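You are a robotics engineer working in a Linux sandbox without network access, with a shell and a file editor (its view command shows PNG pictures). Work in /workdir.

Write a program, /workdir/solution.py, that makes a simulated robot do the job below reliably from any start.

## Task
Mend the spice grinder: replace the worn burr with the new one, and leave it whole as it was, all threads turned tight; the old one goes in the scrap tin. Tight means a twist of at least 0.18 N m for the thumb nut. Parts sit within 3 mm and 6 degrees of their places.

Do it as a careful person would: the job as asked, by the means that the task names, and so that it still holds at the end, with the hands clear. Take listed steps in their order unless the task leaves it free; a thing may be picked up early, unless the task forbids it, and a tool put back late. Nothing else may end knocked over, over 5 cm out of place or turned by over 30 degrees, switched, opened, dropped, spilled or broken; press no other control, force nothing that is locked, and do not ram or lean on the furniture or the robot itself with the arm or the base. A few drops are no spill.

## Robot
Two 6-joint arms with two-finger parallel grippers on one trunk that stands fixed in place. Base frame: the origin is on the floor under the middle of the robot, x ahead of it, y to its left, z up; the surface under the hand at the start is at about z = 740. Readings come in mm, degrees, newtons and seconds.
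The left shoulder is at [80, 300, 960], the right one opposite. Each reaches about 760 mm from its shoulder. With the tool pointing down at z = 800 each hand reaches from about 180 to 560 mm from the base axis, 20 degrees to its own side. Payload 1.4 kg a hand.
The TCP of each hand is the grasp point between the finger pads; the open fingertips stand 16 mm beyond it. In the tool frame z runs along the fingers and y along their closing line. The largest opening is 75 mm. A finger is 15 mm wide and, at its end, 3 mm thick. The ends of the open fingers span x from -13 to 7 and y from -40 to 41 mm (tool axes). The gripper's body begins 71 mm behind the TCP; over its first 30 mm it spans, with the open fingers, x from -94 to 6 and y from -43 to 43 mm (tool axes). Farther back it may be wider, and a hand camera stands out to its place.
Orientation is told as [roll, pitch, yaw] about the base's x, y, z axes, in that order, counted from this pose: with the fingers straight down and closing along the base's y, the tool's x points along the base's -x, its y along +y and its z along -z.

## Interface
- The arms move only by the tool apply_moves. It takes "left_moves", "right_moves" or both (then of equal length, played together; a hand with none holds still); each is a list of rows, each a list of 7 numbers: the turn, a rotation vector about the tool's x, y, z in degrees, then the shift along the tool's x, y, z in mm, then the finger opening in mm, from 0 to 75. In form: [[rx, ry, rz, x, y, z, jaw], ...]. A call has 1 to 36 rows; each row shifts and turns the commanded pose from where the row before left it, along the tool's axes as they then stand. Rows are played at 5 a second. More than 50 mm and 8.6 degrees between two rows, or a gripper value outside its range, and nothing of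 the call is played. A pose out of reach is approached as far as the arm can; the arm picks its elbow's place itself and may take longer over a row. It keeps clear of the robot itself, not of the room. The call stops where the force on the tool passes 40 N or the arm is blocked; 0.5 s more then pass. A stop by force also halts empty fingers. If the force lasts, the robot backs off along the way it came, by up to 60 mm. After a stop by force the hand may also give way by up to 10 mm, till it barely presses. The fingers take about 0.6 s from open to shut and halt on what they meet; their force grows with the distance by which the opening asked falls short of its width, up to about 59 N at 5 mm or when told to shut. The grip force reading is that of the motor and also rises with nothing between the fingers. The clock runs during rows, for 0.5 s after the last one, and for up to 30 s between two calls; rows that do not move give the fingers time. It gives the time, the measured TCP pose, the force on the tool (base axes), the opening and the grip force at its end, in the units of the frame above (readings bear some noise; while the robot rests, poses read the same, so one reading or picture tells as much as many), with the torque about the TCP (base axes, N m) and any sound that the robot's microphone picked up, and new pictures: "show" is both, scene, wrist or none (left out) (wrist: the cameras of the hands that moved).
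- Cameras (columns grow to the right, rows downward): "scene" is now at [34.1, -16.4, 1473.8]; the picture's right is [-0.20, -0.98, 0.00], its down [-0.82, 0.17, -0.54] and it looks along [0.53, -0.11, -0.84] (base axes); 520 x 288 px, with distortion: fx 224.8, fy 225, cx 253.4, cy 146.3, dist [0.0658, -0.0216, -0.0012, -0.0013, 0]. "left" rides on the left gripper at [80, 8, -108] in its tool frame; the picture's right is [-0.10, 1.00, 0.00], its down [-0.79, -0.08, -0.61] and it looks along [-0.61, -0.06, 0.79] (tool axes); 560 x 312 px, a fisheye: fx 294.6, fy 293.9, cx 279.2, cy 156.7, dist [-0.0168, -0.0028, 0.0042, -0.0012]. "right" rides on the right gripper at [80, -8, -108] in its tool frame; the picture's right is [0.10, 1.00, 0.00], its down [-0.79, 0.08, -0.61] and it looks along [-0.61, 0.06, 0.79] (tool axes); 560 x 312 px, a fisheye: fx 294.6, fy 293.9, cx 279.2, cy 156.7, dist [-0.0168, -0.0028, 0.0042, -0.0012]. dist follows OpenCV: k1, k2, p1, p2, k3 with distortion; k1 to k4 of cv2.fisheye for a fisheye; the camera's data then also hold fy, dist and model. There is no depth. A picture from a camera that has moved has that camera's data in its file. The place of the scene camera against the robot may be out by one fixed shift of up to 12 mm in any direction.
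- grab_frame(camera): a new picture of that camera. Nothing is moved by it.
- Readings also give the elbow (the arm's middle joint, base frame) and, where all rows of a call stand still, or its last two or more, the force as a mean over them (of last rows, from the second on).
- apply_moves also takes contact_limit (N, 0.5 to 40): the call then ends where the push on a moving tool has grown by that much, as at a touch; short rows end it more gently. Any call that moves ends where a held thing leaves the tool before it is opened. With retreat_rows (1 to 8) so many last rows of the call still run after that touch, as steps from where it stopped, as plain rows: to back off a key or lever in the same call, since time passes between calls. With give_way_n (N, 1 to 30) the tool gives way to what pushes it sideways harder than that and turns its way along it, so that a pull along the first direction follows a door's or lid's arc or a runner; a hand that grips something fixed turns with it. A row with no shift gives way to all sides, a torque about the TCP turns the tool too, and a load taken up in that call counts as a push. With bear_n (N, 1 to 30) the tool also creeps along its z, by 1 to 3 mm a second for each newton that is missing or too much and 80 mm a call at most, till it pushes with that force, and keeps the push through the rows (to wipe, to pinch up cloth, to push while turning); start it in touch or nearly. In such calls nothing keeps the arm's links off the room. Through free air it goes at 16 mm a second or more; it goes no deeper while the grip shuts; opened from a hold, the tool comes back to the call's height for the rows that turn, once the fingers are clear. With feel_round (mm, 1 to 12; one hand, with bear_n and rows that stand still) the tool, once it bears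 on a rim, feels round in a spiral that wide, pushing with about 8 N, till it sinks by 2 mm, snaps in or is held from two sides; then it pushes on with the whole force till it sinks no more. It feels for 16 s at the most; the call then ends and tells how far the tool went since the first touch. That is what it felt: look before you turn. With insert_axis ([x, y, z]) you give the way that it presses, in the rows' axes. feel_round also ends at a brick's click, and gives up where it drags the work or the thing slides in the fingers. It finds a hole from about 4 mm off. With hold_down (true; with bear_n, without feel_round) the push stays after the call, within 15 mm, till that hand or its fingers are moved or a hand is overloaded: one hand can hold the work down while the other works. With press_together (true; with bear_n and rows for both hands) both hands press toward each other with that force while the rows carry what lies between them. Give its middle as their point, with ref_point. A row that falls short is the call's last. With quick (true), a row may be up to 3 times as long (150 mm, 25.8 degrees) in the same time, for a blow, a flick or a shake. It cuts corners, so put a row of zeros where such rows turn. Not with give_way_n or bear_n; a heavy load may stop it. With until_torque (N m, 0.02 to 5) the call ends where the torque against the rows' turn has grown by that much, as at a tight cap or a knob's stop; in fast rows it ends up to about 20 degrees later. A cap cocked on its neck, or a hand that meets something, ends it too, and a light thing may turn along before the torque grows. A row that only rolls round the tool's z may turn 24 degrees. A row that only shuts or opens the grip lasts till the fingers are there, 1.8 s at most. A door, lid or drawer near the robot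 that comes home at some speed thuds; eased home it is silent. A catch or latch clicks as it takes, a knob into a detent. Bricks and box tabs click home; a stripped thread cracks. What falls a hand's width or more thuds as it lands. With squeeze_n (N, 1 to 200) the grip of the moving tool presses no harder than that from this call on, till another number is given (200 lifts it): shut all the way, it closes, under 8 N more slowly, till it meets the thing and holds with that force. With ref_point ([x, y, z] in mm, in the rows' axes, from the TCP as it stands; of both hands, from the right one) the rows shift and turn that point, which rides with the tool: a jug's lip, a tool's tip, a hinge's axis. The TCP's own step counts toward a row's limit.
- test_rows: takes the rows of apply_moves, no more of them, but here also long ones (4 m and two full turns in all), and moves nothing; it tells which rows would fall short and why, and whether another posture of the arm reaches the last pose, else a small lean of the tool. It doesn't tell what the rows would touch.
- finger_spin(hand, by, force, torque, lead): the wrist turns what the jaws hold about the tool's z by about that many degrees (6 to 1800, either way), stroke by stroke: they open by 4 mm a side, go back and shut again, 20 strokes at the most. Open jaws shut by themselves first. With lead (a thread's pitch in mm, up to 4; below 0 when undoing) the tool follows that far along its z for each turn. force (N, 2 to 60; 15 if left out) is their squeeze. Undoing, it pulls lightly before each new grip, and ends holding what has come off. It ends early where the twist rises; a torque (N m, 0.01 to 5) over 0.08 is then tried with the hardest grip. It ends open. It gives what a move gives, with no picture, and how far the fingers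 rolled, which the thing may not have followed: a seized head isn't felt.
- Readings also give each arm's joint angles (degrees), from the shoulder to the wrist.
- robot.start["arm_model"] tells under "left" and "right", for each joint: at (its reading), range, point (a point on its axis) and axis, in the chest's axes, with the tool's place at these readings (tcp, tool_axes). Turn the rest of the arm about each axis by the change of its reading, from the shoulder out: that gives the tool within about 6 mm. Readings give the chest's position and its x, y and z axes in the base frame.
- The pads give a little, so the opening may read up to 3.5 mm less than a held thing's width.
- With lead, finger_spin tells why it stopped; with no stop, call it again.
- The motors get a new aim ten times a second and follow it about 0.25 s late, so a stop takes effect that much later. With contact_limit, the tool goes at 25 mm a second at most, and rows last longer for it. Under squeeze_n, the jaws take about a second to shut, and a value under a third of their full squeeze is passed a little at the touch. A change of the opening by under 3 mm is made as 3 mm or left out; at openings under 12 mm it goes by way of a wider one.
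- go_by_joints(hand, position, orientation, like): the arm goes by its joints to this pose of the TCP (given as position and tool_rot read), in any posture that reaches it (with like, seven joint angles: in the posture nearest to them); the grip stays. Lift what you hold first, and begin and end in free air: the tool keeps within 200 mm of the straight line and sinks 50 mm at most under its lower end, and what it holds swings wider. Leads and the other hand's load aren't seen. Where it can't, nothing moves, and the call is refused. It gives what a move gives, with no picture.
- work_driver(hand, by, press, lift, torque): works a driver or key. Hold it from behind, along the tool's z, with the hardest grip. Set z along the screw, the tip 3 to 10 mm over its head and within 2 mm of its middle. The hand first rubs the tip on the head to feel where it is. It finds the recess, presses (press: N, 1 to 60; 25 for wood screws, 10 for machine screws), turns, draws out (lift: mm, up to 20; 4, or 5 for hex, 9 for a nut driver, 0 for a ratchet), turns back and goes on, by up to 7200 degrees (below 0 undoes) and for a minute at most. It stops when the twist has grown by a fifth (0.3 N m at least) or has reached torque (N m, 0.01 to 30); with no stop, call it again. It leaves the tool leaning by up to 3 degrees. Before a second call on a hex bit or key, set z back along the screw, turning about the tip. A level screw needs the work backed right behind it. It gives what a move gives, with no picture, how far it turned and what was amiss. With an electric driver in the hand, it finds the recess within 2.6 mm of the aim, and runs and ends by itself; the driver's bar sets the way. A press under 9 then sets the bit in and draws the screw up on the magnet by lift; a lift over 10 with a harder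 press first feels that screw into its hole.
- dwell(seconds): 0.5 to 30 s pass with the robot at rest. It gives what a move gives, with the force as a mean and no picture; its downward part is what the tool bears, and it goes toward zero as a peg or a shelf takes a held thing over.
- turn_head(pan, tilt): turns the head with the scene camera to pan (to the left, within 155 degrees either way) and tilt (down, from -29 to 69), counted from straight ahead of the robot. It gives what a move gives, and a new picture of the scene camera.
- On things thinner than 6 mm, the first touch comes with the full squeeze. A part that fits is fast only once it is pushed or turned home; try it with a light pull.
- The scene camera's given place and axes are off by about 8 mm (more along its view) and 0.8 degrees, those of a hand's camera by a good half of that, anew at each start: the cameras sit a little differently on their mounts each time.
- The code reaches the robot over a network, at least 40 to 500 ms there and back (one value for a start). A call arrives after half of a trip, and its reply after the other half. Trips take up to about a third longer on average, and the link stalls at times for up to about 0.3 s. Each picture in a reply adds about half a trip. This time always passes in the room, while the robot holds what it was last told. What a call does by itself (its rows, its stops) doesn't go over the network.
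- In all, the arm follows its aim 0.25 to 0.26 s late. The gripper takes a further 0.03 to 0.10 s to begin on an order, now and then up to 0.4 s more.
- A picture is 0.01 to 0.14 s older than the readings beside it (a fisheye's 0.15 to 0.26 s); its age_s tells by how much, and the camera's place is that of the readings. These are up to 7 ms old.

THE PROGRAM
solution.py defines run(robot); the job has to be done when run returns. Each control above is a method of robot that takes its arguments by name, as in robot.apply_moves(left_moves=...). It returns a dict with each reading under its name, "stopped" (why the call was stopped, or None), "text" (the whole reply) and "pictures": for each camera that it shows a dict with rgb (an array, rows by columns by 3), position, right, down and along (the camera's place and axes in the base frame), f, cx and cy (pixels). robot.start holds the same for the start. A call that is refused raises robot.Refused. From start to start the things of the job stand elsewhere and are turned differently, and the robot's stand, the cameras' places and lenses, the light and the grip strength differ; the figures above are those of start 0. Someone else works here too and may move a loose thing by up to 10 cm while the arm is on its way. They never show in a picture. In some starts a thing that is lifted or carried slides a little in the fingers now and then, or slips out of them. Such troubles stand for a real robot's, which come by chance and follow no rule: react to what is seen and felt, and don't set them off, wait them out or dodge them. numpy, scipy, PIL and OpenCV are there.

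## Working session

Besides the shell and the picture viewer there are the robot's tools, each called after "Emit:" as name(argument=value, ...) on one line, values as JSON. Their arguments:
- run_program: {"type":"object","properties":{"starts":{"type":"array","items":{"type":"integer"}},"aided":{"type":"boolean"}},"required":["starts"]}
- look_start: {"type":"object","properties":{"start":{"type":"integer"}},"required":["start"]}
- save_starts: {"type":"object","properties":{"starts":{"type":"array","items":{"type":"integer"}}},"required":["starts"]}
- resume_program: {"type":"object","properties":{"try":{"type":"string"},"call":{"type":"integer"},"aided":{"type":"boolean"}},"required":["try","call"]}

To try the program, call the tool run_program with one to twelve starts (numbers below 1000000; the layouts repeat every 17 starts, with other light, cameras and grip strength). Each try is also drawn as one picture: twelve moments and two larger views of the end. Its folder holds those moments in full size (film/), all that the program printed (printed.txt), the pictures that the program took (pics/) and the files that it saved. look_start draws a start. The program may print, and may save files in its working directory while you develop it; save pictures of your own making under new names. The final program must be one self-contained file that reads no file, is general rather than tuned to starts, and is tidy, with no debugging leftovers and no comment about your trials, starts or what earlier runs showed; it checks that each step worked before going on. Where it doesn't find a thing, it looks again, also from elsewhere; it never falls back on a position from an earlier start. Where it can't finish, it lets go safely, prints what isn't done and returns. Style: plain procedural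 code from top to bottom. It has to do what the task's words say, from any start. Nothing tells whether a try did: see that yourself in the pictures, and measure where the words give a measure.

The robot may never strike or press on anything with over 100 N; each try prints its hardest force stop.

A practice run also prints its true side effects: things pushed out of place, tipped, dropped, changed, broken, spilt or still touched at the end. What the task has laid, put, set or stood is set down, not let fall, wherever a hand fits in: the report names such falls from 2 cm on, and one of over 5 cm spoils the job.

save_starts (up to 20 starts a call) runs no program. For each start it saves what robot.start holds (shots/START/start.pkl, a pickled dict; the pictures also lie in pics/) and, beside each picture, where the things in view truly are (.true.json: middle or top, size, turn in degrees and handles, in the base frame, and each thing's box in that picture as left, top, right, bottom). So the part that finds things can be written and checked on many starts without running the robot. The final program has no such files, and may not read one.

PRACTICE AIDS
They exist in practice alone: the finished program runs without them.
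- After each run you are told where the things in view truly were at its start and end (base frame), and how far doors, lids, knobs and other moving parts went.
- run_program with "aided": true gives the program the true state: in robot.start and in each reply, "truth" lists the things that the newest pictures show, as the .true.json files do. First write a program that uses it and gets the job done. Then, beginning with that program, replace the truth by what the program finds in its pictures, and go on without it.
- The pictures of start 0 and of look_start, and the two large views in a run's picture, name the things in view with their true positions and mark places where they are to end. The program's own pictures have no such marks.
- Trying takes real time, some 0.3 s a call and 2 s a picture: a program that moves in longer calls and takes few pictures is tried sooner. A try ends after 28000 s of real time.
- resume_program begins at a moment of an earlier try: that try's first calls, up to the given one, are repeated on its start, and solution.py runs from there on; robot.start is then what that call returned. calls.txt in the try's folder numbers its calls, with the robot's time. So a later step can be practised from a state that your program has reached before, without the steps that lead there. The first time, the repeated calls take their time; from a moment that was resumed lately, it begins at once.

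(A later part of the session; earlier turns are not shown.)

```bash
cd /workdir && ls -la . dev runs && cat dev/lib0.py dev/lib1.py
```

```text
.:
total 40
drwxr-xr-x  7 agent agent 4096 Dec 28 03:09 .
drwxr-xr-x 22 root  root  4096 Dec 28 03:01 ..
drwxr-xr-x  2 agent agent 4096 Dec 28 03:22 dev
drwxr-xr-x  2 agent agent 4096 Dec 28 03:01 pics
drwxr-xr-x  9 agent agent 4096 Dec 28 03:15 runs
drwxr-xr-x 19 agent agent 4096 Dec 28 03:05 shots
-rw-r--r--  1 agent agent 4417 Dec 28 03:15 solution.py
drwxr-xr-x  3 agent agent 4096 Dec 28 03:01 start0

dev:
total 124
drwxr-xr-x 2 agent agent  4096 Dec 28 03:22 .
drwxr-xr-x 7 agent agent  4096 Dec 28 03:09 ..
-rw-r--r-- 1 agent agent  2802 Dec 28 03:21 ba.py
-rw-r--r-- 1 agent agent  1109 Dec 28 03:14 crop.py
-rw-r--r-- 1 agent agent   958 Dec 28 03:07 e1.py
-rw-r--r-- 1 agent agent  1154 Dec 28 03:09 e2.py
-rw-r--r-- 1 agent agent   889 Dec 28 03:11 e3.py
-rw-r--r-- 1 agent agent   282 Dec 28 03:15 e4.py
-rw-r--r-- 1 agent agent  1100 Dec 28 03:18 fing.pkl
-rw-r--r-- 1 agent agent  1630 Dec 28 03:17 fing0.py
-rw-r--r-- 1 agent agent  4082 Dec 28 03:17 fing1.py
-rw-r--r-- 1 agent agent   587 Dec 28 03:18 fing2.py
-rw-r--r-- 1 agent agent  3090 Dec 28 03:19 fing3.py
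-rw-r--r-- 1 agent agent  2382 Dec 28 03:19 fing_b.pkl
-rw-r--r-- 1 agent agent  3932 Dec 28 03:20 g1.pkl
-rw-r--r-- 1 agent agent   949 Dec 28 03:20 g1.py
-rw-r--r-- 1 agent agent  4959 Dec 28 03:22 g2.pkl
-rw-r--r-- 1 agent agent  1519 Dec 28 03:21 g2.py
-rw-r--r-- 1 agent agent   462 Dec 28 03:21 g3.py
-rw-r--r-- 1 agent agent   405 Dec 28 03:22 g4.py
-rw-r--r-- 1 agent agent  1077 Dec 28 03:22 g5.py
-rw-r--r-- 1 agent agent  2786 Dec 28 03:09 lib0.py
-rw-r--r-- 1 agent agent  1349 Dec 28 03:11 lib1.py
-rw-r--r-- 1 agent agent  4213 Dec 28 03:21 mdl.py
-rw-r--r-- 1 agent agent   731 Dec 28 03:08 mos.py
-rw-r--r-- 1 agent agent 12900 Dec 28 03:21 vis.py

runs:
total 36
drwxr-xr-x 9 agent agent 4096 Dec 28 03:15 .
drwxr-xr-x 7 agent agent 4096 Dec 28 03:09 ..
drwxr-xr-x 4 agent agent 4096 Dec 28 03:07 002_start13
drwxr-xr-x 4 agent agent 4096 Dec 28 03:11 003_start13
drwxr-xr-x 4 agent agent 4096 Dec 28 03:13 004_start0
drwxr-xr-x 4 agent agent 4096 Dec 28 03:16 005_start0
drwxr-xr-x 4 agent agent 4096 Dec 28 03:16 005_start15
drwxr-xr-x 4 agent agent 4096 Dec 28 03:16 005_start7
drwxr-xr-x 4 agent agent 4096 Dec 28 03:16 005_start9
import numpy as np, cv2, pickle, os, sys, time
from scipy.spatial.transform import Rotation as Ro
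R0=np.diag([-1.,1,-1])
def rot(r,p,y): return Ro.from_euler('xyz',[r,p,y],degrees=True).as_matrix()@R0
def pose(s,h): return np.array(s[h+'_position'],float), rot(*s[h+'_tool_rot'])
def rows_between(p0,Ra,p1,Rb,jaw,step=30,astep=7,nmin=1):
    rv=Ro.from_matrix(Ra.T@Rb).as_rotvec(degrees=True)
    n=max(nmin,int(np.ceil(max(np.linalg.norm(p1-p0)/step,np.linalg.norm(rv)/astep))))
    rows=[];R=Ra
    for i in range(n):
        d=R.T@(p1-p0)/n
        rows.append([*(rv/n),*d,jaw]); R=R@Ro.from_rotvec(rv/n,degrees=True).as_matrix()
    return [[float(x) for x in r] for r in rows]
class S: pass
G=S()
def init(robot):
    G.robot=robot; G.s=robot.start; G.n=0
def brief(s,h):
    return f"t={s['t']} p={s[h+'_position']} r={s[h+'_tool_rot']} F={s[h+'_contact_force']} T={s[h+'_ft_torque']} w={s[h+'_grip_width']} gf={s[h+'_finger_force']} stop={s['stopped']}"
def go(h,p,R,jaw=75,show=None,step=30,astep=7,**kw):
    p0,Ra=pose(G.s,h)
    rows=rows_between(p0,Ra,np.array(p,float),R,jaw,step,astep)
    while rows:
        k=dict(kw)
        if show and len(rows)<=36: k['show']=show
        G.s=G.robot.apply_moves(**{h+'_moves':rows[:36]},**k); rows=rows[36:]
        if G.s['stopped']: break
    print('go',h,np.round(p,1),brief(G.s,h))
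    return G.s
def snap(cam,name=None):
    s=G.robot.grab_frame(camera=cam)
    return s
def Rx(a): return Ro.from_euler('x',a,degrees=True).as_matrix()
def Ry(a): return Ro.from_euler('y',a,degrees=True).as_matrix()
def Rz(a): return Ro.from_euler('z',a,degrees=True).as_matrix()
LIM=np.array([[-148,173],[-88,118],[2,175],[-88,88],[2,178],[-118,118]],float)
def fk(h,q):
    sg=1 if h=='right' else -1
    A=Rz(sg*q[0]); b=np.array([60,-300.*sg,960])
    p=np.array([20,0,0.])+Ry(q[1])@[0,0,264]+Ry(q[1]+q[2]-90)@[245,0,60]
    B=Ry(q[1]+q[2]+q[3]-180); p=p+B@[0,0,-74]
    C=B@Rx(-sg*(q[4]-90))@Rz(-sg*q[5]); p=p+C@[-44,0,-166.3]
    return b+A@p, A@C@R0
def ik(h,p,R):
    sg=1 if h=='right' else -1
    W=np.array(p,float)+R@[-44,0,-166.3]-[60,-300.*sg,960]
    j1=np.degrees(np.arctan2(W[1],W[0])); C=Rz(-j1)@R@R0
    ph,a,b=Ro.from_matrix(C).as_euler('YXZ',degrees=True)
    w=Rz(-j1)@W+Ry(ph)@[0,0,74]-[20,0,0]
    d=np.hypot(w[0],w[2]); L1=264;L2=np.hypot(245,60)
    c=(d*d-L1*L1-L2*L2)/(2*L1*L2)
    if abs(c)>1: return None
    e=np.arccos(c); j2=np.degrees(np.arctan2(w[0],w[2])-np.arctan2(L2*np.sin(e),L1+L2*np.cos(e)))
    j3=np.degrees(e)+np.degrees(np.arctan2(60,245))
    return np.array([sg*j1,j2,j3,ph+180-j2-j3,90-sg*a,-sg*b])
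def margin(h,p,R):
    q=ik(h,p,R)
    if q is None: return -99
    return min((q-LIM[:,0]).min(),(LIM[:,1]-q).min(),q[2]-25)
def qs(s,h): return np.delete(np.array(s[h+'_joint angles'],float),2)
LOG=open('log.txt','w')
def log(*a): print(*a,file=LOG,flush=True)
def init(robot):
    np.set_printoptions(precision=1,suppress=True,linewidth=200)
    G.robot=robot; G.s=robot.start; G.n=0; G.cmd={h:pose(G.s,h) for h in ('left','right')}; G.jaw={'left':75,'right':75}
def mv(h,p,R,jaw=None,step=30,astep=7,still=0,**kw):
    p=np.array(p,float)
    if jaw is not None: G.jaw[h]=jaw
    if margin(h,p,R)<0: log('UNREACHABLE',p); return None
    rows=rows_between(*G.cmd[h],p,R,G.jaw[h],step,astep)+[[0,0,0,0,0,0,G.jaw[h]]]*still
    while rows:
        s=G.s=G.robot.apply_moves(**{h+'_moves':rows[:36]},**kw); rows=rows[36:]
        if s['stopped']: break
    G.cmd[h]=(p,R)
    log(f"{s['t']:6.1f}",h,p,'dp',pose(s,h)[0]-p,'dq',qs(s,h)-ik(h,p,R),'F',s[h+'_contact_force'],s[h+'_ft_torque'],'w',s[h+'_grip_width'],s['stopped'])
    return s
def shot(cam,tag=''):
    r=G.robot.grab_frame(camera=cam); G.n+=1
    pic=r['pictures'][cam]
    d=dict(pic=pic,truth=r.get('truth'),cam=cam,tag=tag,state={k:v for k,v in G.s.items() if k not in('pictures','truth','arm_model')})
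    pickle.dump(d,open(f'shot{G.n:03d}.pkl','wb')); cv2.imwrite(f'shot{G.n:03d}_{cam}.png',pic['rgb'][:,:,::-1])
    log('shot',G.n,cam,tag)
    return pic
def truth(name,s=None):
    for x in (s or G.s).get('truth',[]):
        if x['name']==name and 'centre' in x: return x
```

```bash
cd /workdir && cat dev/vis.py dev/mdl.py
```

```text
import numpy as np, cv2
from scipy.spatial import ConvexHull
from scipy.spatial.transform import Rotation


def frame(p=(0, 0, 0), R=np.eye(3)):
    T = np.eye(4)
    T[:3, :3], T[:3, 3] = R, p
    return T


def turn(axis, degrees):
    return Rotation.from_euler(axis, degrees, degrees=True).as_matrix()


def apply(T, points):
    return np.asarray(points, float) @ T[:3, :3].T + T[:3, 3]


def unit(v):
    v = np.asarray(v, float)
    return v / np.maximum(np.linalg.norm(v, axis=-1, keepdims=True), 1e-9)


inv = np.linalg.inv


def camera_pose(pic):
    axes = np.column_stack([pic["right"], pic["down"], pic["along"]])
    return frame(pic["position"], Rotation.from_matrix(axes).as_matrix())


def project(pic, X):
    """Pixels of points given in the camera's frame."""
    k = pic["dist"]
    x, y, z = X[..., 0], X[..., 1], X[..., 2]
    if pic["model"] == "fisheye":
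        rho = np.maximum(np.hypot(x, y), 1e-9)
        t = np.arctan2(rho, z)
        t2 = np.minimum(t * t, 2.0)
        s = t * (1 + t2 * (k[0] + t2 * (k[1] + t2 * (k[2] + t2 * k[3])))) / rho
        u, v = x * s, y * s
    else:
        x, y = x / np.maximum(z, 1e-3), y / np.maximum(z, 1e-3)
        r2 = np.minimum(x * x + y * y, 2.5)
        s = 1 + r2 * (k[0] + r2 * (k[1] + r2 * k[4]))
        u = x * s + 2 * k[2] * x * y + k[3] * (r2 + 2 * x * x)
        v = y * s + 2 * k[3] * x * y + k[2] * (r2 + 2 * y * y)
    return np.stack([pic["cx"] + pic["f"] * u, pic["cy"] + pic["fy"] * v], -1)


def rays(pic, pixels):
    """Unit directions, in the camera's frame, through pixels."""
    K = np.array([[pic["f"], 0, pic["cx"]], [0, pic["fy"], pic["cy"]], [0, 0, 1]])
    uv = np.asarray(pixels, float).reshape(-1, 1, 2)
    undo = cv2.fisheye.undistortPoints if pic["model"] == "fisheye" else cv2.undistortPoints
    xy = undo(uv, K, np.asarray(pic["dist"], float)).reshape(-1, 2)
    return unit(np.column_stack([xy, np.ones(len(xy))]))


def solid(points, colour, creases=True):
    """A convex piece: its bounding planes, and its edges with the two faces that meet there."""
    hull = ConvexHull(points)
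    planes = hull.equations
    edges = [(np.delete(hull.simplices[i], k), i, j)
             for i, row in enumerate(hull.neighbors) for k, j in enumerate(row)
             if i < j and planes[i, :3] @ planes[j, :3] < 0.99999]
    ends = hull.points[np.array([e[0] for e in edges])]
    first, second = planes[[e[1] for e in edges], :3], planes[[e[2] for e in edges], :3]
    middle = (hull.min_bound + hull.max_bound) / 2
    return dict(a=ends[:, 0], b=ends[:, 1], n1=first, n2=second, colour=colour,
                sharp=((first * second).sum(1) < 0.5) & creases,
                planes=np.unique(planes.round(5), axis=0), middle=middle,
                radius=np.linalg.norm(hull.points - middle, axis=1).max())


def lathe(profile, colour, at=(0, 0), creases=True, sides=40):
    t = np.arange(sides) * 2 * np.pi / sides
    points = [np.column_stack([at[0] + r * np.cos(t), at[1] + r * np.sin(t), np.full(sides, z)])
              for r, z in profile]
    return solid(np.vstack(points), colour, creases)


def block(low, high, colour, rounding=0.0, creases=True):
    points = []
    steps = np.radians([0, 30, 60, 90])
    octant = np.array([[np.cos(a) * np.cos(b), np.sin(a) * np.cos(b), np.sin(b)] for a in steps for b in steps])
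    for side in np.ndindex(2, 2, 2):
        sign = 2 * np.array(side) - 1
        points.append(np.where(side, high, low) + sign * rounding * (octant - 1))
    return solid(np.unique(np.vstack(points).round(4), axis=0), colour, creases)


def hidden(points, eye, solids):
    """Which points lie behind one of the solids as seen from the eye (all in the solids' frame)."""
    way = eye - points
    length = np.linalg.norm(way, axis=1)
    way = way / length[:, None]
    out = np.zeros(len(points), bool)
    for s in solids:
        near = np.flatnonzero(np.linalg.norm(np.cross(s["middle"] - points, way), axis=1) < s["radius"])
        normals, offsets = s["planes"][:, :3], s["planes"][:, 3] + 0.15
        slope = way[near] @ normals.T
        slope[np.abs(slope) < 1e-9] = 1e-9
        t = -(points[near] @ normals.T + offsets) / slope
        enter = np.maximum(np.where(slope < 0, t, -1e9).max(1), 0)
        leave = np.minimum(np.where(slope > 0, t, 1e9).min(1), length[near])
        out[near] |= enter < leave
    return out


def outline(solids, eye, spacing=0.012):
    """Points along the edges that can show from the eye: place, direction, outward normal, colour."""
    found = []
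    for index, s in enumerate(solids):
        if s["colour"] is None:
            continue
        front1, front2 = (((eye - s["a"]) * s[n]).sum(1) > 0 for n in ("n1", "n2"))
        rim = front1 != front2
        use = np.flatnonzero(rim | (front1 & front2 & s["sharp"]))
        a, d = s["a"][use], s["b"][use] - s["a"][use]
        angle = np.linalg.norm(np.cross(unit(a - eye), unit(a + d - eye)), axis=1)
        total = np.concatenate([[0], np.cumsum(angle)])
        marks = np.arange(spacing / 2, total[-1], spacing)
        k = np.searchsorted(total, marks) - 1
        place = a[k] + d[k] * ((marks - total[k]) / angle[k])[:, None]
        found.append(np.column_stack([place, unit(d[k]), unit(s["n1"] + s["n2"])[use][k],
                                      np.where(rim[use][k], s["colour"], 0), np.full(len(k), index)]))
    return np.vstack(found)


def sample(image, uv):
    shape = uv.shape[:-1]
    flat = uv.reshape(shape[0], -1, 2).astype(np.float32)
    return cv2.remap(image, flat[..., 0], flat[..., 1], cv2.INTER_CUBIC,
                     borderMode=cv2.BORDER_REPLICATE).reshape(*shape, -1)


GREEN, BRASS, STEEL, WHITE, DARK, OTHER = range(1, 7)
TONES = np.array([[0.33, 0.33, 0.33], [1.0, -1.0, 0.0], [0.5, 0.5, -1.0]], np.float32)


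def tones(pic, blur):
    """The picture as brightness and two colour differences, smoothed."""
    if ("tones", blur) not in pic:
        planes = cv2.GaussianBlur(pic["rgb"].astype(np.float32), (0, 0), blur)
        pic["tones", blur] = planes @ TONES.T
    return pic["tones", blur]


def moved(T, step, pivot):
    """T after a shift (mm) and a turn (degrees) about the pivot, both in the outer frame's axes."""
    R = Rotation.from_rotvec(step[3:], degrees=True).as_matrix()
    return frame(pivot + step[:3] - R @ pivot, R) @ T


def visible(solids, T, view, spacing=0.012):
    """The outline of the solids at T that the view can see."""
    pic, C, others = view
    eye = apply(inv(T), C[:3, 3])
    marks = outline(solids, eye, spacing)
    X = apply(inv(C) @ T, marks[:, :3])
    uv = project(pic, X)
    height, width = pic["rgb"].shape[:2]
    marks = marks[(X[:, 2] > 5) & (uv > 3).all(1) & (uv < [width - 4, height - 4]).all(1)]
    marks = marks[~hidden(marks[:, :3], eye, solids)]
    for other, place in others:
        marks = marks[~hidden(apply(inv(place) @ T, marks[:, :3]), apply(inv(place), C[:3, 3]), other)]
    way = unit(marks[:, :3] - eye)
    aside = unit(np.cross(way, marks[:, 3:6]))
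    aside *= np.sign((aside * marks[:, 6:9]).sum(1))[:, None]
    beyond = eye + 3 * (marks[:, :3] + 0.8 * aside - eye)
    for colour in np.unique(marks[marks[:, 9] > 0, 9]):
        alike = np.flatnonzero(marks[:, 9] == colour)
        marks[alike[hidden(beyond[alike], eye, [s for s in solids if s["colour"] == colour])], 9] = 0
    return marks


def in_picture(marks, T, view):
    """Pixels of outline points, with their tangents and outward normals there."""
    pic, C = view[:2]
    M = inv(C) @ T
    uv = project(pic, apply(M, marks[:, :3]))
    along = unit(project(pic, apply(M, marks[:, :3] + 0.2 * marks[:, 3:6])) - uv)
    normal = along[:, ::-1] * [1, -1]
    outward = project(pic, apply(M, marks[:, :3] + 0.2 * marks[:, 6:9])) - uv
    return uv, along, normal * np.where((normal * outward).sum(1) < 0, -1, 1)[:, None]


def edge_strength(inner, outer, colour):
    """How much a step from the inner to the outer colour looks like the rim of a piece of that colour."""
    level = 0.5 * (inner[..., 0] + outer[..., 0]) + 30
    step = np.linalg.norm(outer - inner, axis=-1) / level
    return step ** 2 / (step ** 2 + 0.12 ** 2)


def edges_near(pic, uv, along, normal, colour, reach):
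    """Along each normal: the offsets of the edges within reach, and how well each fits."""
    s = np.arange(-reach - 2, reach + 2.01, 0.5)
    line = uv[:, None] + s[None, :, None] * normal[:, None]
    image = tones(pic, 0.6)
    profile = sum(sample(image, line + k * along[:, None]) for k in (-1.5, 0, 1.5)) / 3
    slope = np.linalg.norm(profile[:, 5:-1] - profile[:, 1:-5], axis=2)
    before, here, after = slope[:, :-2], slope[:, 1:-1], slope[:, 2:]
    peak = (here > before) & (here >= after)
    shift = 0.25 * (before - after) / np.minimum(before - 2 * here + after, -1e-6)
    strength = edge_strength(profile[:, 1:-7], profile[:, 7:-1], colour[:, None]) * peak
    return s[4:-4] + np.clip(shift, -0.3, 0.3), strength


def refine(solids, T0, spread, views, pivot=None, start=None, widths=(3, 2, 1.3, 0.8, 0.6)):
    """Fits the pose of the solids to the edges in the views, starting from a belief about it.

    spread is the covariance of that belief (mm and degrees about the pivot).
    Returns the pose, the share of the outline that lies on edges, and the covariance of the pose."""
    pivot = T0[:3, 3] if pivot is None else pivot
    x = np.zeros(6) if start is None else np.array(start, float)
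    belief = inv(spread)
    info, share = belief, 0.0
    for width in widths:
        T = moved(T0, x, pivot)
        seen = []
        for view in views:
            marks = visible(solids, T, view)
            if len(marks):
                uv, along, normal = in_picture(marks, T, view)
                seen.append((view, marks, uv, normal, *edges_near(view[0], uv, along, normal, marks[:, 9], 2.5 * width + 1)))
        if not seen:
            return T, 0.0, spread
        for _ in range(4):
            poses = [moved(T0, x + d, pivot) for d in np.vstack([np.zeros(6), 0.01 * np.eye(6)])]
            info, pull, hits, count = belief.copy(), -belief @ x, 0.0, 0
            for view, marks, uv, normal, offset, strength in seen:
                d = [((project(view[0], apply(inv(view[1]) @ P, marks[:, :3])) - uv) * normal).sum(1) for P in poses]
                J = (np.array(d[1:]) - d[0]).T / 0.01
                miss = offset - d[0][:, None]
                like = strength * np.exp(-0.5 * (miss / width) ** 2)
                total = like.sum(1)
                weight = total / (total + 0.15) * np.where(marks[:, 9] > 0, 1, 0.3) / (2 * width) ** 2
                info += J.T @ (J * weight[:, None])
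                pull += J.T @ (weight * (like * miss).sum(1) / (total + 1e-9))
                hits, count = hits + like.max(1)[marks[:, 9] > 0].sum(), count + (marks[:, 9] > 0).sum()
            x += np.linalg.solve(info, pull)
            share = hits / max(count, 1)
    return moved(T0, x, pivot), share, inv(info)


def search(solids, T0, spread, views, pivot=None, tries=4000, keep=4):
    """Like refine, for a vague belief: tries many poses and refines the best few."""
    pivot = T0[:3, 3] if pivot is None else pivot
    root = np.linalg.cholesky(spread)
    random = np.random.default_rng(0)
    seen = [(view, visible(solids, T0, view, 0.03)) for view in views]
    seen = [(view, marks[marks[:, 9] > 0]) for view, marks in seen if (marks[:, 9] > 0).any()]
    if not seen:
        return T0, 0.0, spread

    def scores(z, blur):
        x = z @ root.T
        R = Rotation.from_rotvec(x[:, 3:], degrees=True).as_matrix()
        total, count = 0, 0
        for view, marks in seen:
            pic, C = view[:2]
            points = (apply(T0, marks[:, :3]) - pivot) @ R.transpose(0, 2, 1) + (pivot + x[:, :3])[:, None]
            uv = project(pic, apply(inv(C), points))
            gap = 1.2 * blur * in_picture(marks, T0, view)[2]
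            image = tones(pic, blur)
            total = total + edge_strength(sample(image, uv - gap), sample(image, uv + gap), marks[:, 9]).sum(1)
            count += len(marks)
        return total / count - 0.002 * (z * z).sum(1)

    z = 1.2 * random.standard_normal((tries, 6))
    for blur, jitter in ((3.0, 0.3), (2.0, 0.15), (1.4, 0.07)):
        z = z[np.argsort(-scores(z, blur))[:tries // 100]]
        z = np.vstack([z, np.repeat(z, 40, axis=0) + jitter * random.standard_normal((40 * len(z), 6))])
    z = z[np.argsort(-scores(z, 1.0))]
    picked = [z[0]]
    for candidate in z[1:400]:
        if len(picked) < keep and min(np.linalg.norm(candidate - p) for p in picked) > 0.8:
            picked.append(candidate)
    fits = [refine(solids, T0, spread, views, pivot, root @ p) for p in picked]
    return max(fits, key=lambda fit: fit[1])


def doubt(shift, tilt):
    return np.diag(np.concatenate([np.broadcast_to(shift, 3), np.broadcast_to(tilt, 3)]).astype(float) ** 2)
from vis import *
FP=dict(x=7.1,t=2.8,fx=-5.2,fz=15.3,y1=7.5,z1=-11.4,y2=24.1,f1=-27,f2=-59,sz=-63.0,s0=35,s1=21)
def finger(sg,slider,P=FP):
    x=P['x'];mid=[(x,0,P['z1']),(x,P['y1'],P['z1']),(P['f1'],0,P['z1']),(P['f1'],2,P['z1'])]
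    tip=[(x,0,16),(x,P['t'],16),(P['fx'],0,P['fz']),(P['fx'],2,P['fz'])]
    root=[(x,0,-51.4),(x,P['y2'],-51.4),(P['f2'],0,-51.4),(P['f2'],2,-51.4)]
    m=np.array([1,sg,1])
    out=[solid(np.array(tip+mid)*m,DARK,False),solid(np.array(mid+root)*m,DARK,False),solid(np.array([(a,b,c) for a in(7.2,-60) for b in(0,25) for c in(-51,-72)])*m,None)]
    if slider: out.append(solid(np.array([(a,b,c) for a in(7,-20) for b in(-P['s0'],P['s1']) for c in(P['sz'],-75)])*m,DARK,False))
    return out
def shifted(s,d):
    s=dict(s);d=np.array(d,float)
    for k in('a','b','middle'): s[k]=s[k]+d
    p=s['planes'].copy();p[:,3]-=p[:,:3]@d;s['planes']=p;return s
_F={}
def hand(h,w,P=FP):
    key=(h,tuple(P.values()))
    if key not in _F: _F[key]=[finger(sg,(sg<0)==(h=='right'),P) for sg in(1,-1)]+[block((-94,-45,-130),(6,45,-71.5),None)]
    a,b,c=_F[key]
    return [shifted(s,(0,w/2,0)) for s in a]+[shifted(s,(0,-w/2,0)) for s in b]+[c]
al=unit([-0.609,0.06,0.791]);ri=unit([0.098,0.995,0]);ri=unit(ri-al*(ri@al));CR=frame([79.7,-7.8,-108.4],np.column_stack([ri,np.cross(al,ri),al]))
CL=np.diag([1.,-1,1,1])@CR@np.diag([-1.,1,1,1]);NOM={'right':CR,'left':CL}
def handeye(h,pic,w):
    T,sh,cov=search(hand(h,w),np.eye(4),doubt([6,4,7],.4),[(pic,NOM[h],[])],pivot=NOM[h][:3,3])
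    return inv(T)@NOM[h],sh
GP=dict(foot=62,f0=2,f1=12,fr=3,box=50,top=56,t0=64,t1=72,tr=3,scr=44,col=27,c1=78,cyl=27,h1=106,rim=44,h2=134,h3=135,tube=10,u1=152,hub=10.5,u2=166,aw=6,a0=152,a1=157,ax=75,kx=68.5,kr=11.5,k1=188,k0=6,neck=8,n1=171,nr=13,n2=183)
def base_m(P):
    return [block((-P['foot'],-P['foot'],P['f0']),(P['foot'],P['foot'],P['f1']),GREEN,P['fr']),
      block((-P['box'],-P['box'],P['f1']-1),(P['box'],P['box'],P['t0']+1),OTHER,creases=False),
      block((-P['top'],-P['top'],P['t0']),(P['top'],P['top'],P['t1']),GREEN,P['tr']),
      lathe([(P['col'],P['t1']),(P['col'],P['c1'])],GREEN,creases=False),block((-8,-75,15),(8,-50,45),None)]+[lathe([(3.8,P['t1']),(3.5,P['t1']+1)],BRASS,(a*P['scr'],b*P['scr']),False,16) for a in(-1,1) for b in(-1,1)]
def hopper_m(P):
    return [lathe([(P['cyl'],P['c1']),(P['cyl'],P['h1'])],BRASS,creases=False),lathe([(P['cyl'],P['h1']),(P['rim'],P['h2'])],BRASS),lathe([(P['tube'],120),(P['tube'],P['u1'])],BRASS)]
def crank_m(P):
    k=P['kr']
    return [block((-P['hub'],-P['hub'],P['u1']),(P['hub'],P['hub'],P['u2']),GREEN),block((5,-P['aw'],P['a0']),(P['ax'],P['aw'],P['a1']),GREEN,1.5),
      lathe([(P['k0'],P['a1']),(k-.7,P['k1']-14),(k,P['k1']-9),(k-.3,P['k1']-4),(k-2,P['k1']-1.2),(k-5,P['k1'])],None,(P['kx'],0),False,24)]
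def nut_m(P):
    return [lathe([(P['neck'],P['u2']),(P['neck'],P['n1']+1)],BRASS,creases=False),lathe([(P['nr'],P['n1']),(P['nr'],P['n2'])],BRASS)]
def whole(P=GP): return base_m(P)+hopper_m(P)+crank_m(P)+nut_m(P)
def overlay(pic,items,sc=2,crop=None,gamma=.7,label=None):
    flip=pic['model']=='fisheye';H,W=pic['rgb'].shape[:2]
    im=(255*(pic['rgb'][:,:,::-1]/255.)**gamma).astype(np.uint8)
    if flip: im=im[::-1,::-1]
    im=cv2.resize(im,None,fx=sc,fy=sc,interpolation=cv2.INTER_CUBIC)
    for solids,T,view,col in items:
        m=visible(solids,T,view)
        if not len(m): continue
        u=in_picture(m,T,view)[0]
        if flip: u=[W-1,H-1]-u
        for p in (u+.5)*sc-.5: cv2.circle(im,(int(p[0]*16),int(p[1]*16)),10,col,-1,cv2.LINE_AA,4)
    if crop: im=im[int(crop[1]*sc):int(crop[3]*sc),int(crop[0]*sc):int(crop[2]*sc)].copy()
    if label: cv2.putText(im,label,(3,14),0,.5,(0,255,255),1)
    return im
def tile(ims,cols,out):
    H=max(i.shape[0] for i in ims);W=max(i.shape[1] for i in ims)
    ims=[cv2.copyMakeBorder(i,0,H-i.shape[0],0,W-i.shape[1],cv2.BORDER_CONSTANT) for i in ims]
    while len(ims)%cols: ims.append(ims[0]*0)
    cv2.imwrite(out,np.vstack([np.hstack(ims[i:i+cols]) for i in range(0,len(ims),cols)]))
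def diff(A,B):
    "shift and turn (outer axes) from B to A"
    return np.r_[A[:3,3]-B[:3,3],Rotation.from_matrix(A[:3,:3]@B[:3,:3].T).as_rotvec(degrees=True)]
```

```bash
cd /workdir && cat dev/g5.py dev/g2.py dev/ba.py dev/e3.py dev/mos.py dev/crop.py; python3 -c "
import pickle
d=pickle.load(open('dev/g2.pkl','rb'))
print([type(x) for x in d])
for x in d:
    if isinstance(x,dict): print({k:(round(float(v),2) if not hasattr(v,'shape') or v.shape==() else v.shape) for k,v in x.items()})
"; cat shots/0/pics/*scene*.true.json | head -c 3000
```

```text
import sys;sys.path.insert(0,'dev')
from ba import *
import pickle,lib0
from scipy.optimize import least_squares
np.set_printoptions(precision=2,suppress=True,linewidth=200)
FP1,P,HE,out=pickle.load(open('dev/g2.pkl','rb'))
D=[]
for f,true in out:
    s=pickle.load(open(f,'rb'));p,R=lib0.pose(s['state'],'right');D.append((lib0.ik('right',p,R),true))
def model(x,q):
    a=np.radians([q[1],q[1]+q[2]-103.8,q[1]+q[2]+q[3]-180])
    g=np.array([0,x[9]*np.sin(a[0]),x[10]*np.cos(a[1]),x[11]*np.sin(a[2]),x[12]*np.cos(np.radians(q[4])),0])
    p,R=lib0.fk('right',q+x[:6]+g);T=frame(p+x[6:9],R)
    return moved(T,np.r_[0,0,0,x[13:16]],np.array([424,-258,740.]))@moved(np.eye(4),x[16:22],np.zeros(3))
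for sig in([5]*6+[30]*3+[1e-3]*4+[1e-3,1e-3,.4]+[1e-3]*6,[5]*6+[30]*3+[3]*4+[1e-3,1e-3,.4]+[1e-3]*6,[5]*6+[30]*3+[3]*4+[1e-3,1e-3,.4]+[1]*3+[.4]*3):
    f=lambda x:np.r_[np.concatenate([diff(T,model(x,q))/[1,1,1,.3,.3,.3] for q,T in D]),x/sig]
    r=least_squares(f,np.zeros(22),loss='soft_l1');print(r.x);R=np.array([diff(T,model(r.x,q)) for q,T in D]);print(R.std(0))
print(R)
import sys;sys.path.insert(0,'dev')
from ba import *
import lib0,pickle,glob
np.set_printoptions(precision=2,suppress=True,linewidth=200)
names,X,xs=pickle.load(open('dev/fing_b.pkl','rb'));obs=[];i=0
for r in sorted(glob.glob('runs/005_*')):
    S=[pickle.load(open(f,'rb')) for f in sorted(glob.glob(r+'/shot*.pkl'))]
    for h in ('right','left'):
        C=frame(NOM[h][:3,3]+xs[i,:3],Rotation.from_rotvec(xs[i,3:],degrees=True).as_matrix()@NOM[h][:3,:3]);i+=1
        T=NOM[h]@inv(C)
        obs.append(dict(h=h,T=T,T0=np.eye(4),x=np.r_[apply(T,NOM[h][:3,3])-NOM[h][:3,3],diff(T,np.eye(4))[3:]],spread=doubt(6,.3),pivot=NOM[h][:3,3],views=[((s['pic'],NOM[h],[]),(h,round(s['state'][h+'_grip_width']))) for s in S if s['cam']==h]))
FP1=ba(lambda P,e:hand(e[0],e[1],P),FP,dict(t=1,fx=3,fz=1,y1=2,z1=3,y2=2,f1=8,f2=10,sz=2,s0=2,s1=2),obs,(1,1,1,.8,.6,.6))
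for o in obs:
    h=o['h'];print(h,diff(inv(o['T'])@NOM[h],NOM[h]))
HE=inv(obs[0]['T'])@CR
HE0,out=pickle.load(open('dev/g1.pkl','rb'));G=frame([424,-258,740],turn('z',-116));obs=[]
for f,true in out:
    s=pickle.load(open(f,'rb'));C=true@HE0;tool=C@inv(HE)
    obs.append(dict(T=G.copy(),spread=doubt(10,3),pivot=tool[:3,3],views=[((s['pic'],C,[(hand('right',75,FP1),tool)]),0)]))
sig={k:3 for k in GP if k not in('kx','kr','k1','k0','h3')};sig.update(foot=.3,t1=.05,n2=.3,u1=.3,u2=.3,c1=.3,nr=.3)
P=ba(lambda P,e:whole(P),GP,sig,obs)
pickle.dump((FP1,P,HE,[(f,G@inv(o['T'])@o['views'][0][0][1]@inv(HE)) for (f,_),o in zip(out,obs)]),open('dev/g2.pkl','wb'))
from mdl import *
from scipy.spatial import cKDTree
def ba(make,P,sig,obs,iters=(2,1.5,1,.8,.6,.6),verbose=True):
    """make(P,extra)->solids; obs: list of dict(T,spread,T0,pivot,views=[(view,extra)]); sig: name->prior sigma"""
    P=dict(P);P0=dict(P);names=list(sig)
    for o in obs: o.setdefault('T0',o['T'].copy());o.setdefault('x',np.zeros(6))
    for width in iters:
        N=len(names)+6*len(obs);H=np.zeros((N,N));b=np.zeros(N);cache={}
        def mk(k,extra):
            if (k,extra) not in cache:
                Q=dict(P)
                if k: Q[k]+=.2
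                cache[k,extra]=make(Q,extra)
            return cache[k,extra]
        rs=[]
        for oi,o in enumerate(obs):
            idx=np.r_[:len(names),len(names)+6*oi+np.arange(6)];T=moved(o['T0'],o['x'],o['pivot'])
            for view,extra in o['views']:
                S=mk(None,extra);m=visible(S,T,view)
                if not len(m): continue
                uv,al,n=in_picture(m,T,view)
                off,st=edges_near(view[0],uv,al,n,m[:,9],2.5*width+1)
                like=st*np.exp(-.5*(off/width)**2);tot=like.sum(1);w=tot/(tot+.15)*np.where(m[:,9]>0,1,.3)/.6**2;r=(like*off).sum(1)/(tot+1e-9)
                eye=apply(inv(T),view[1][:3,3]);J=[]
                def dist(S2,pieces):
                    out=np.zeros(len(m))
                    for pi in pieces:
                        sel=m[:,10]==pi
                        if not sel.any(): continue
                        m2=outline([S2[pi]],eye,.002);u2,a2,n2=in_picture(m2,T,view)
                        j=cKDTree(np.c_[u2,n2*8]).query(np.c_[uv[sel],n[sel]*8])[1];out[sel]=((u2[j]-uv[sel])*n2[j]).sum(1)
                    return out
                for k in names:
                    S2=mk(k,extra);ch=[i for i in range(len(S)) if S[i]['colour'] and (S[i]['a'].shape!=S2[i]['a'].shape or np.abs(S[i]['a']-S2[i]['a']).max()+np.abs(S[i]['b']-S2[i]['b']).max()>1e-6)]
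                    J.append(np.clip((dist(S2,ch)-dist(S,ch))/.2,-8,8))
                for d in np.eye(6)*.01: J.append(((project(view[0],apply(inv(view[1])@moved(o['T0'],o['x']+d,o['pivot']),m[:,:3]))-uv)*n).sum(1)/.01)
                J=np.array(J).T;H[np.ix_(idx,idx)]+=J.T@(J*w[:,None]);b[idx]+=J.T@(w*r);rs.append(np.abs(r[tot>.3]))
            B=inv(o['spread']);j=idx[-6:];H[np.ix_(j,j)]+=B;b[j]-=B@o['x']
        for i,k in enumerate(names): H[i,i]+=1/sig[k]**2;b[i]-=(P[k]-P0[k])/sig[k]**2
        d=np.linalg.solve(H,b)
        for i,k in enumerate(names): P[k]+=d[i]
        for oi,o in enumerate(obs): o['x']=o['x']+d[len(names)+6*oi:][:6];o['T']=moved(o['T0'],o['x'],o['pivot'])
    sd=np.sqrt(np.diag(inv(H)))
    if verbose: print('median',np.median(np.concatenate(rs)).round(2),' '.join(f'{k}={P[k]:.2f}({sd[i]:.2f})' for i,k in enumerate(names)))
    return P
def run(robot):
    init(robot); h='right'
    g=np.array(truth('thumb nut')['centre'],float); g[2]=0
    mv(h,[260,-320,900],rot(0,0,0)); mv(h,[260,-320,1000],rot(0,-20,0))
    def view(pit,yaw,back,z,side=0):
        p=g+Rz(yaw)@[-back,side,z]
        if mv(h,p,rot(0,-pit,yaw),still=5): shot(h,f'{pit} {yaw} {back} {z}')
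    view(20,7,60,980); view(20,7,10,960); view(0,7,-20,960); view(-15,7,-50,975); view(10,60,0,960);view(10,60,-30,960); view(10,-45,0,960); view(10,-45,-30,960)
    view(30,7,0,950); view(45,7,20,950); view(45,7,30,920); view(45,7,80,880); view(45,7,100,830); view(30,7,110,830); view(30,30,110,830); view(45,55,100,860); view(45,55,100,950);view(45,-26,100,950)
    view(45,-26,100,860); view(45,-26,100,820)
    mv(h,[300,-320,1000],rot(0,-20,0))
    g=np.array([411,-535,0.])
    view(20,-30,20,850); view(20,-30,0,810); view(45,-30,30,810);view(0,-30,-20,810)
import sys,cv2,numpy as np
# usage: mos.py out cols scale files...
out=sys.argv[1];cols=int(sys.argv[2]);sc=float(sys.argv[3])
ims=[]
for f in sys.argv[4:]:
    im=cv2.imread(f)
    if im is None: continue
    if f.endswith(('_left.png','_right.png')): im=im[::-1,::-1]
    im=cv2.resize(im,None,fx=sc,fy=sc,interpolation=cv2.INTER_CUBIC)
    cv2.putText(im,f.split('/')[-1][:-4],(3,14),cv2.FONT_HERSHEY_SIMPLEX,.5,(0,255,255),1)
    ims.append(im)
H=max(i.shape[0] for i in ims);W=max(i.shape[1] for i in ims)
ims=[cv2.copyMakeBorder(i,0,H-i.shape[0],0,W-i.shape[1],cv2.BORDER_CONSTANT) for i in ims]
while len(ims)%cols: ims.append(ims[0]*0)
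cv2.imwrite(out,np.vstack([np.hstack(ims[i:i+cols]) for i in range(0,len(ims),cols)]))
import sys,cv2,numpy as np
# crop.py out cols scale gamma  file:x0,y0,x1,y1 ...  (coordinates in the upright picture)
out=sys.argv[1];cols=int(sys.argv[2]);sc=float(sys.argv[3]);ga=float(sys.argv[4])
ims=[]
for a in sys.argv[5:]:
    f,b=a.split(':');x0,y0,x1,y1=map(int,b.split(','))
    im=cv2.imread(f)
    if f.endswith(('_left.png','_right.png')): im=im[::-1,::-1]
    im=(255*(im[y0:y1,x0:x1]/255.)**ga).astype(np.uint8)
    im=cv2.resize(im,None,fx=sc,fy=sc,interpolation=cv2.INTER_CUBIC)
    for x in range((x0+19)//20*20,x1,20):
        X=int((x-x0+.5)*sc);cv2.line(im,(X,0),(X,6),(0,255,255));cv2.putText(im,str(x),(X-12,18),0,.4,(0,255,255))
    for y in range((y0+19)//20*20,y1,20):
        Y=int((y-y0+.5)*sc);cv2.line(im,(0,Y),(6,Y),(0,255,255));cv2.putText(im,str(y),(8,Y+4),0,.4,(0,255,255))
    ims.append(im)
H=max(i.shape[0] for i in ims);W=max(i.shape[1] for i in ims)
ims=[cv2.copyMakeBorder(i,0,H-i.shape[0],0,W-i.shape[1],cv2.BORDER_CONSTANT) for i in ims]
while len(ims)%cols: ims.append(ims[0]*0)
cv2.imwrite(out,np.vstack([np.hstack(ims[i:i+cols]) for i in range(0,len(ims),cols)]))
[<class 'dict'>, <class 'dict'>, <class 'numpy.ndarray'>, <class 'list'>]
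{'x': 7.1, 't': 2.76, 'fx': -5.5, 'fz': 16.32, 'y1': 7.01, 'z1': -9.69, 'y2': 23.91, 'f1': -24.07, 'f2': -51.04, 'sz': -62.61, 's0': 34.71, 's1': 20.63}
{'foot': 61.96, 'f0': 2.38, 'f1': 14.43, 'fr': 3.96, 'box': 49.59, 'top': 55.3, 't0': 63.38, 't1': 72.01, 'tr': 4.14, 'scr': 42.52, 'col': 26.89, 'c1': 77.5, 'cyl': 26.85, 'h1': 103.83, 'rim': 45.04, 'h2': 133.84, 'h3': 135.0, 'tube': 9.62, 'u1': 152.08, 'hub': 10.78, 'u2': 166.1, 'aw': 5.88, 'a0': 152.21, 'a1': 157.79, 'ax': 75.75, 'kx': 68.5, 'kr': 11.5, 'k1': 188.0, 'k0': 6.0, 'neck': 7.62, 'n1': 171.06, 'nr': 12.82, 'n2': 182.99}
{"time_s": 0.0, "things": [{"name": "spice grinder base", "centre": [418.0, -255.0, 828.0], "size": [124.0, 136.0, 176.0], "yaw": -116.0, "tilt": 0, "foot_top_z": [740.0, 916.0], "box": [274, 130, 311, 173]}, {"name": "new burr", "centre": [411.0, -535.0, 762.0], "size": [33.0, 33.0, 24.0], "yaw": -35.0, "tilt": 0, "foot_top_z": [750.0, 774.0], "box": [360, 139, 370, 149]}, {"name": "grinding ring", "centre": [424.0, -258.0, 827.0], "size": [46.0, 46.0, 30.0], "yaw": -116.0, "tilt": 0, "foot_top_z": [812.0, 842.0], "box": [291, 135, 304, 145]}, {"name": "brass hopper", "centre": [424.0, -258.0, 855.0], "size": [90.0, 90.0, 74.0], "yaw": -116.0, "tilt": 0, "foot_top_z": [818.0, 892.0], "box": [286, 124, 307, 151]}, {"name": "grinder crank", "centre": [408.0, -289.0, 910.0], "size": [90.0, 23.0, 36.0], "yaw": -116.0, "tilt": 0, "foot_top_z": [892.0, 928.0], "box": [296, 129, 304, 135]}, {"name": "thumb nut", "centre": [424.0, -258.0, 914.0], "size": [26.0, 26.0, 17.0], "yaw": -116.0, "tilt": 0, "foot_top_z": [906.0, 923.0], "box": [297, 122, 306, 131]}, {"name": "worn burr", "centre": [424.0, -258.0, 824.0], "size": [33.0, 33.0, 24.0], "yaw": -116.0, "tilt": 0, "foot_top_z": [812.0, 836.0], "box":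 [293, 140, 301, 145]}, {"name": "scrap tin", "top": [545.0, 88.0, 744.0], "size": [100.0, 80.0], "yaw": -108.0}, {"name": "spares board", "centre": [454.0, -485.0, 745.0], "size": [100.0, 110.0, 10.0], "yaw": -86.0, "tilt": 0, "foot_top_z": [740.0, 750.0], "box": [348, 128, 363, 149]}, {"name": "scrap tin", "centre": [545.0, 88.0, 754.0], "size": [110.0, 90.0, 28.0], "yaw": -108.0, "tilt": 0, "foot_top_z": [740.0, 768.0], "box": [180, 129, 214, 155]}, {"name": "spice grinder leaflet", "centre": [708.0, -267.0, 873.0], "size": [420.0, 193.0, 265.0], "yaw": -91.0, "tilt": 0, "foot_top_z": [740.0, 1005.0], "box": [221, 30, 337, 124]}]}
```

View /workdir/start0/pics/000_scene.png

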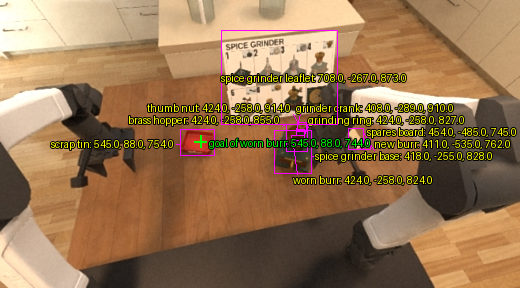

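```bash
cd /workdir && python3 dev/mos.py /tmp/m.png 3 1.0 runs/004_start0/shot00{1,3,9}_right.png runs/004_start0/shot01{0,2,3,7}_right.png runs/004_start0/shot02{1,2}_right.png
```

```text
(no output)
```

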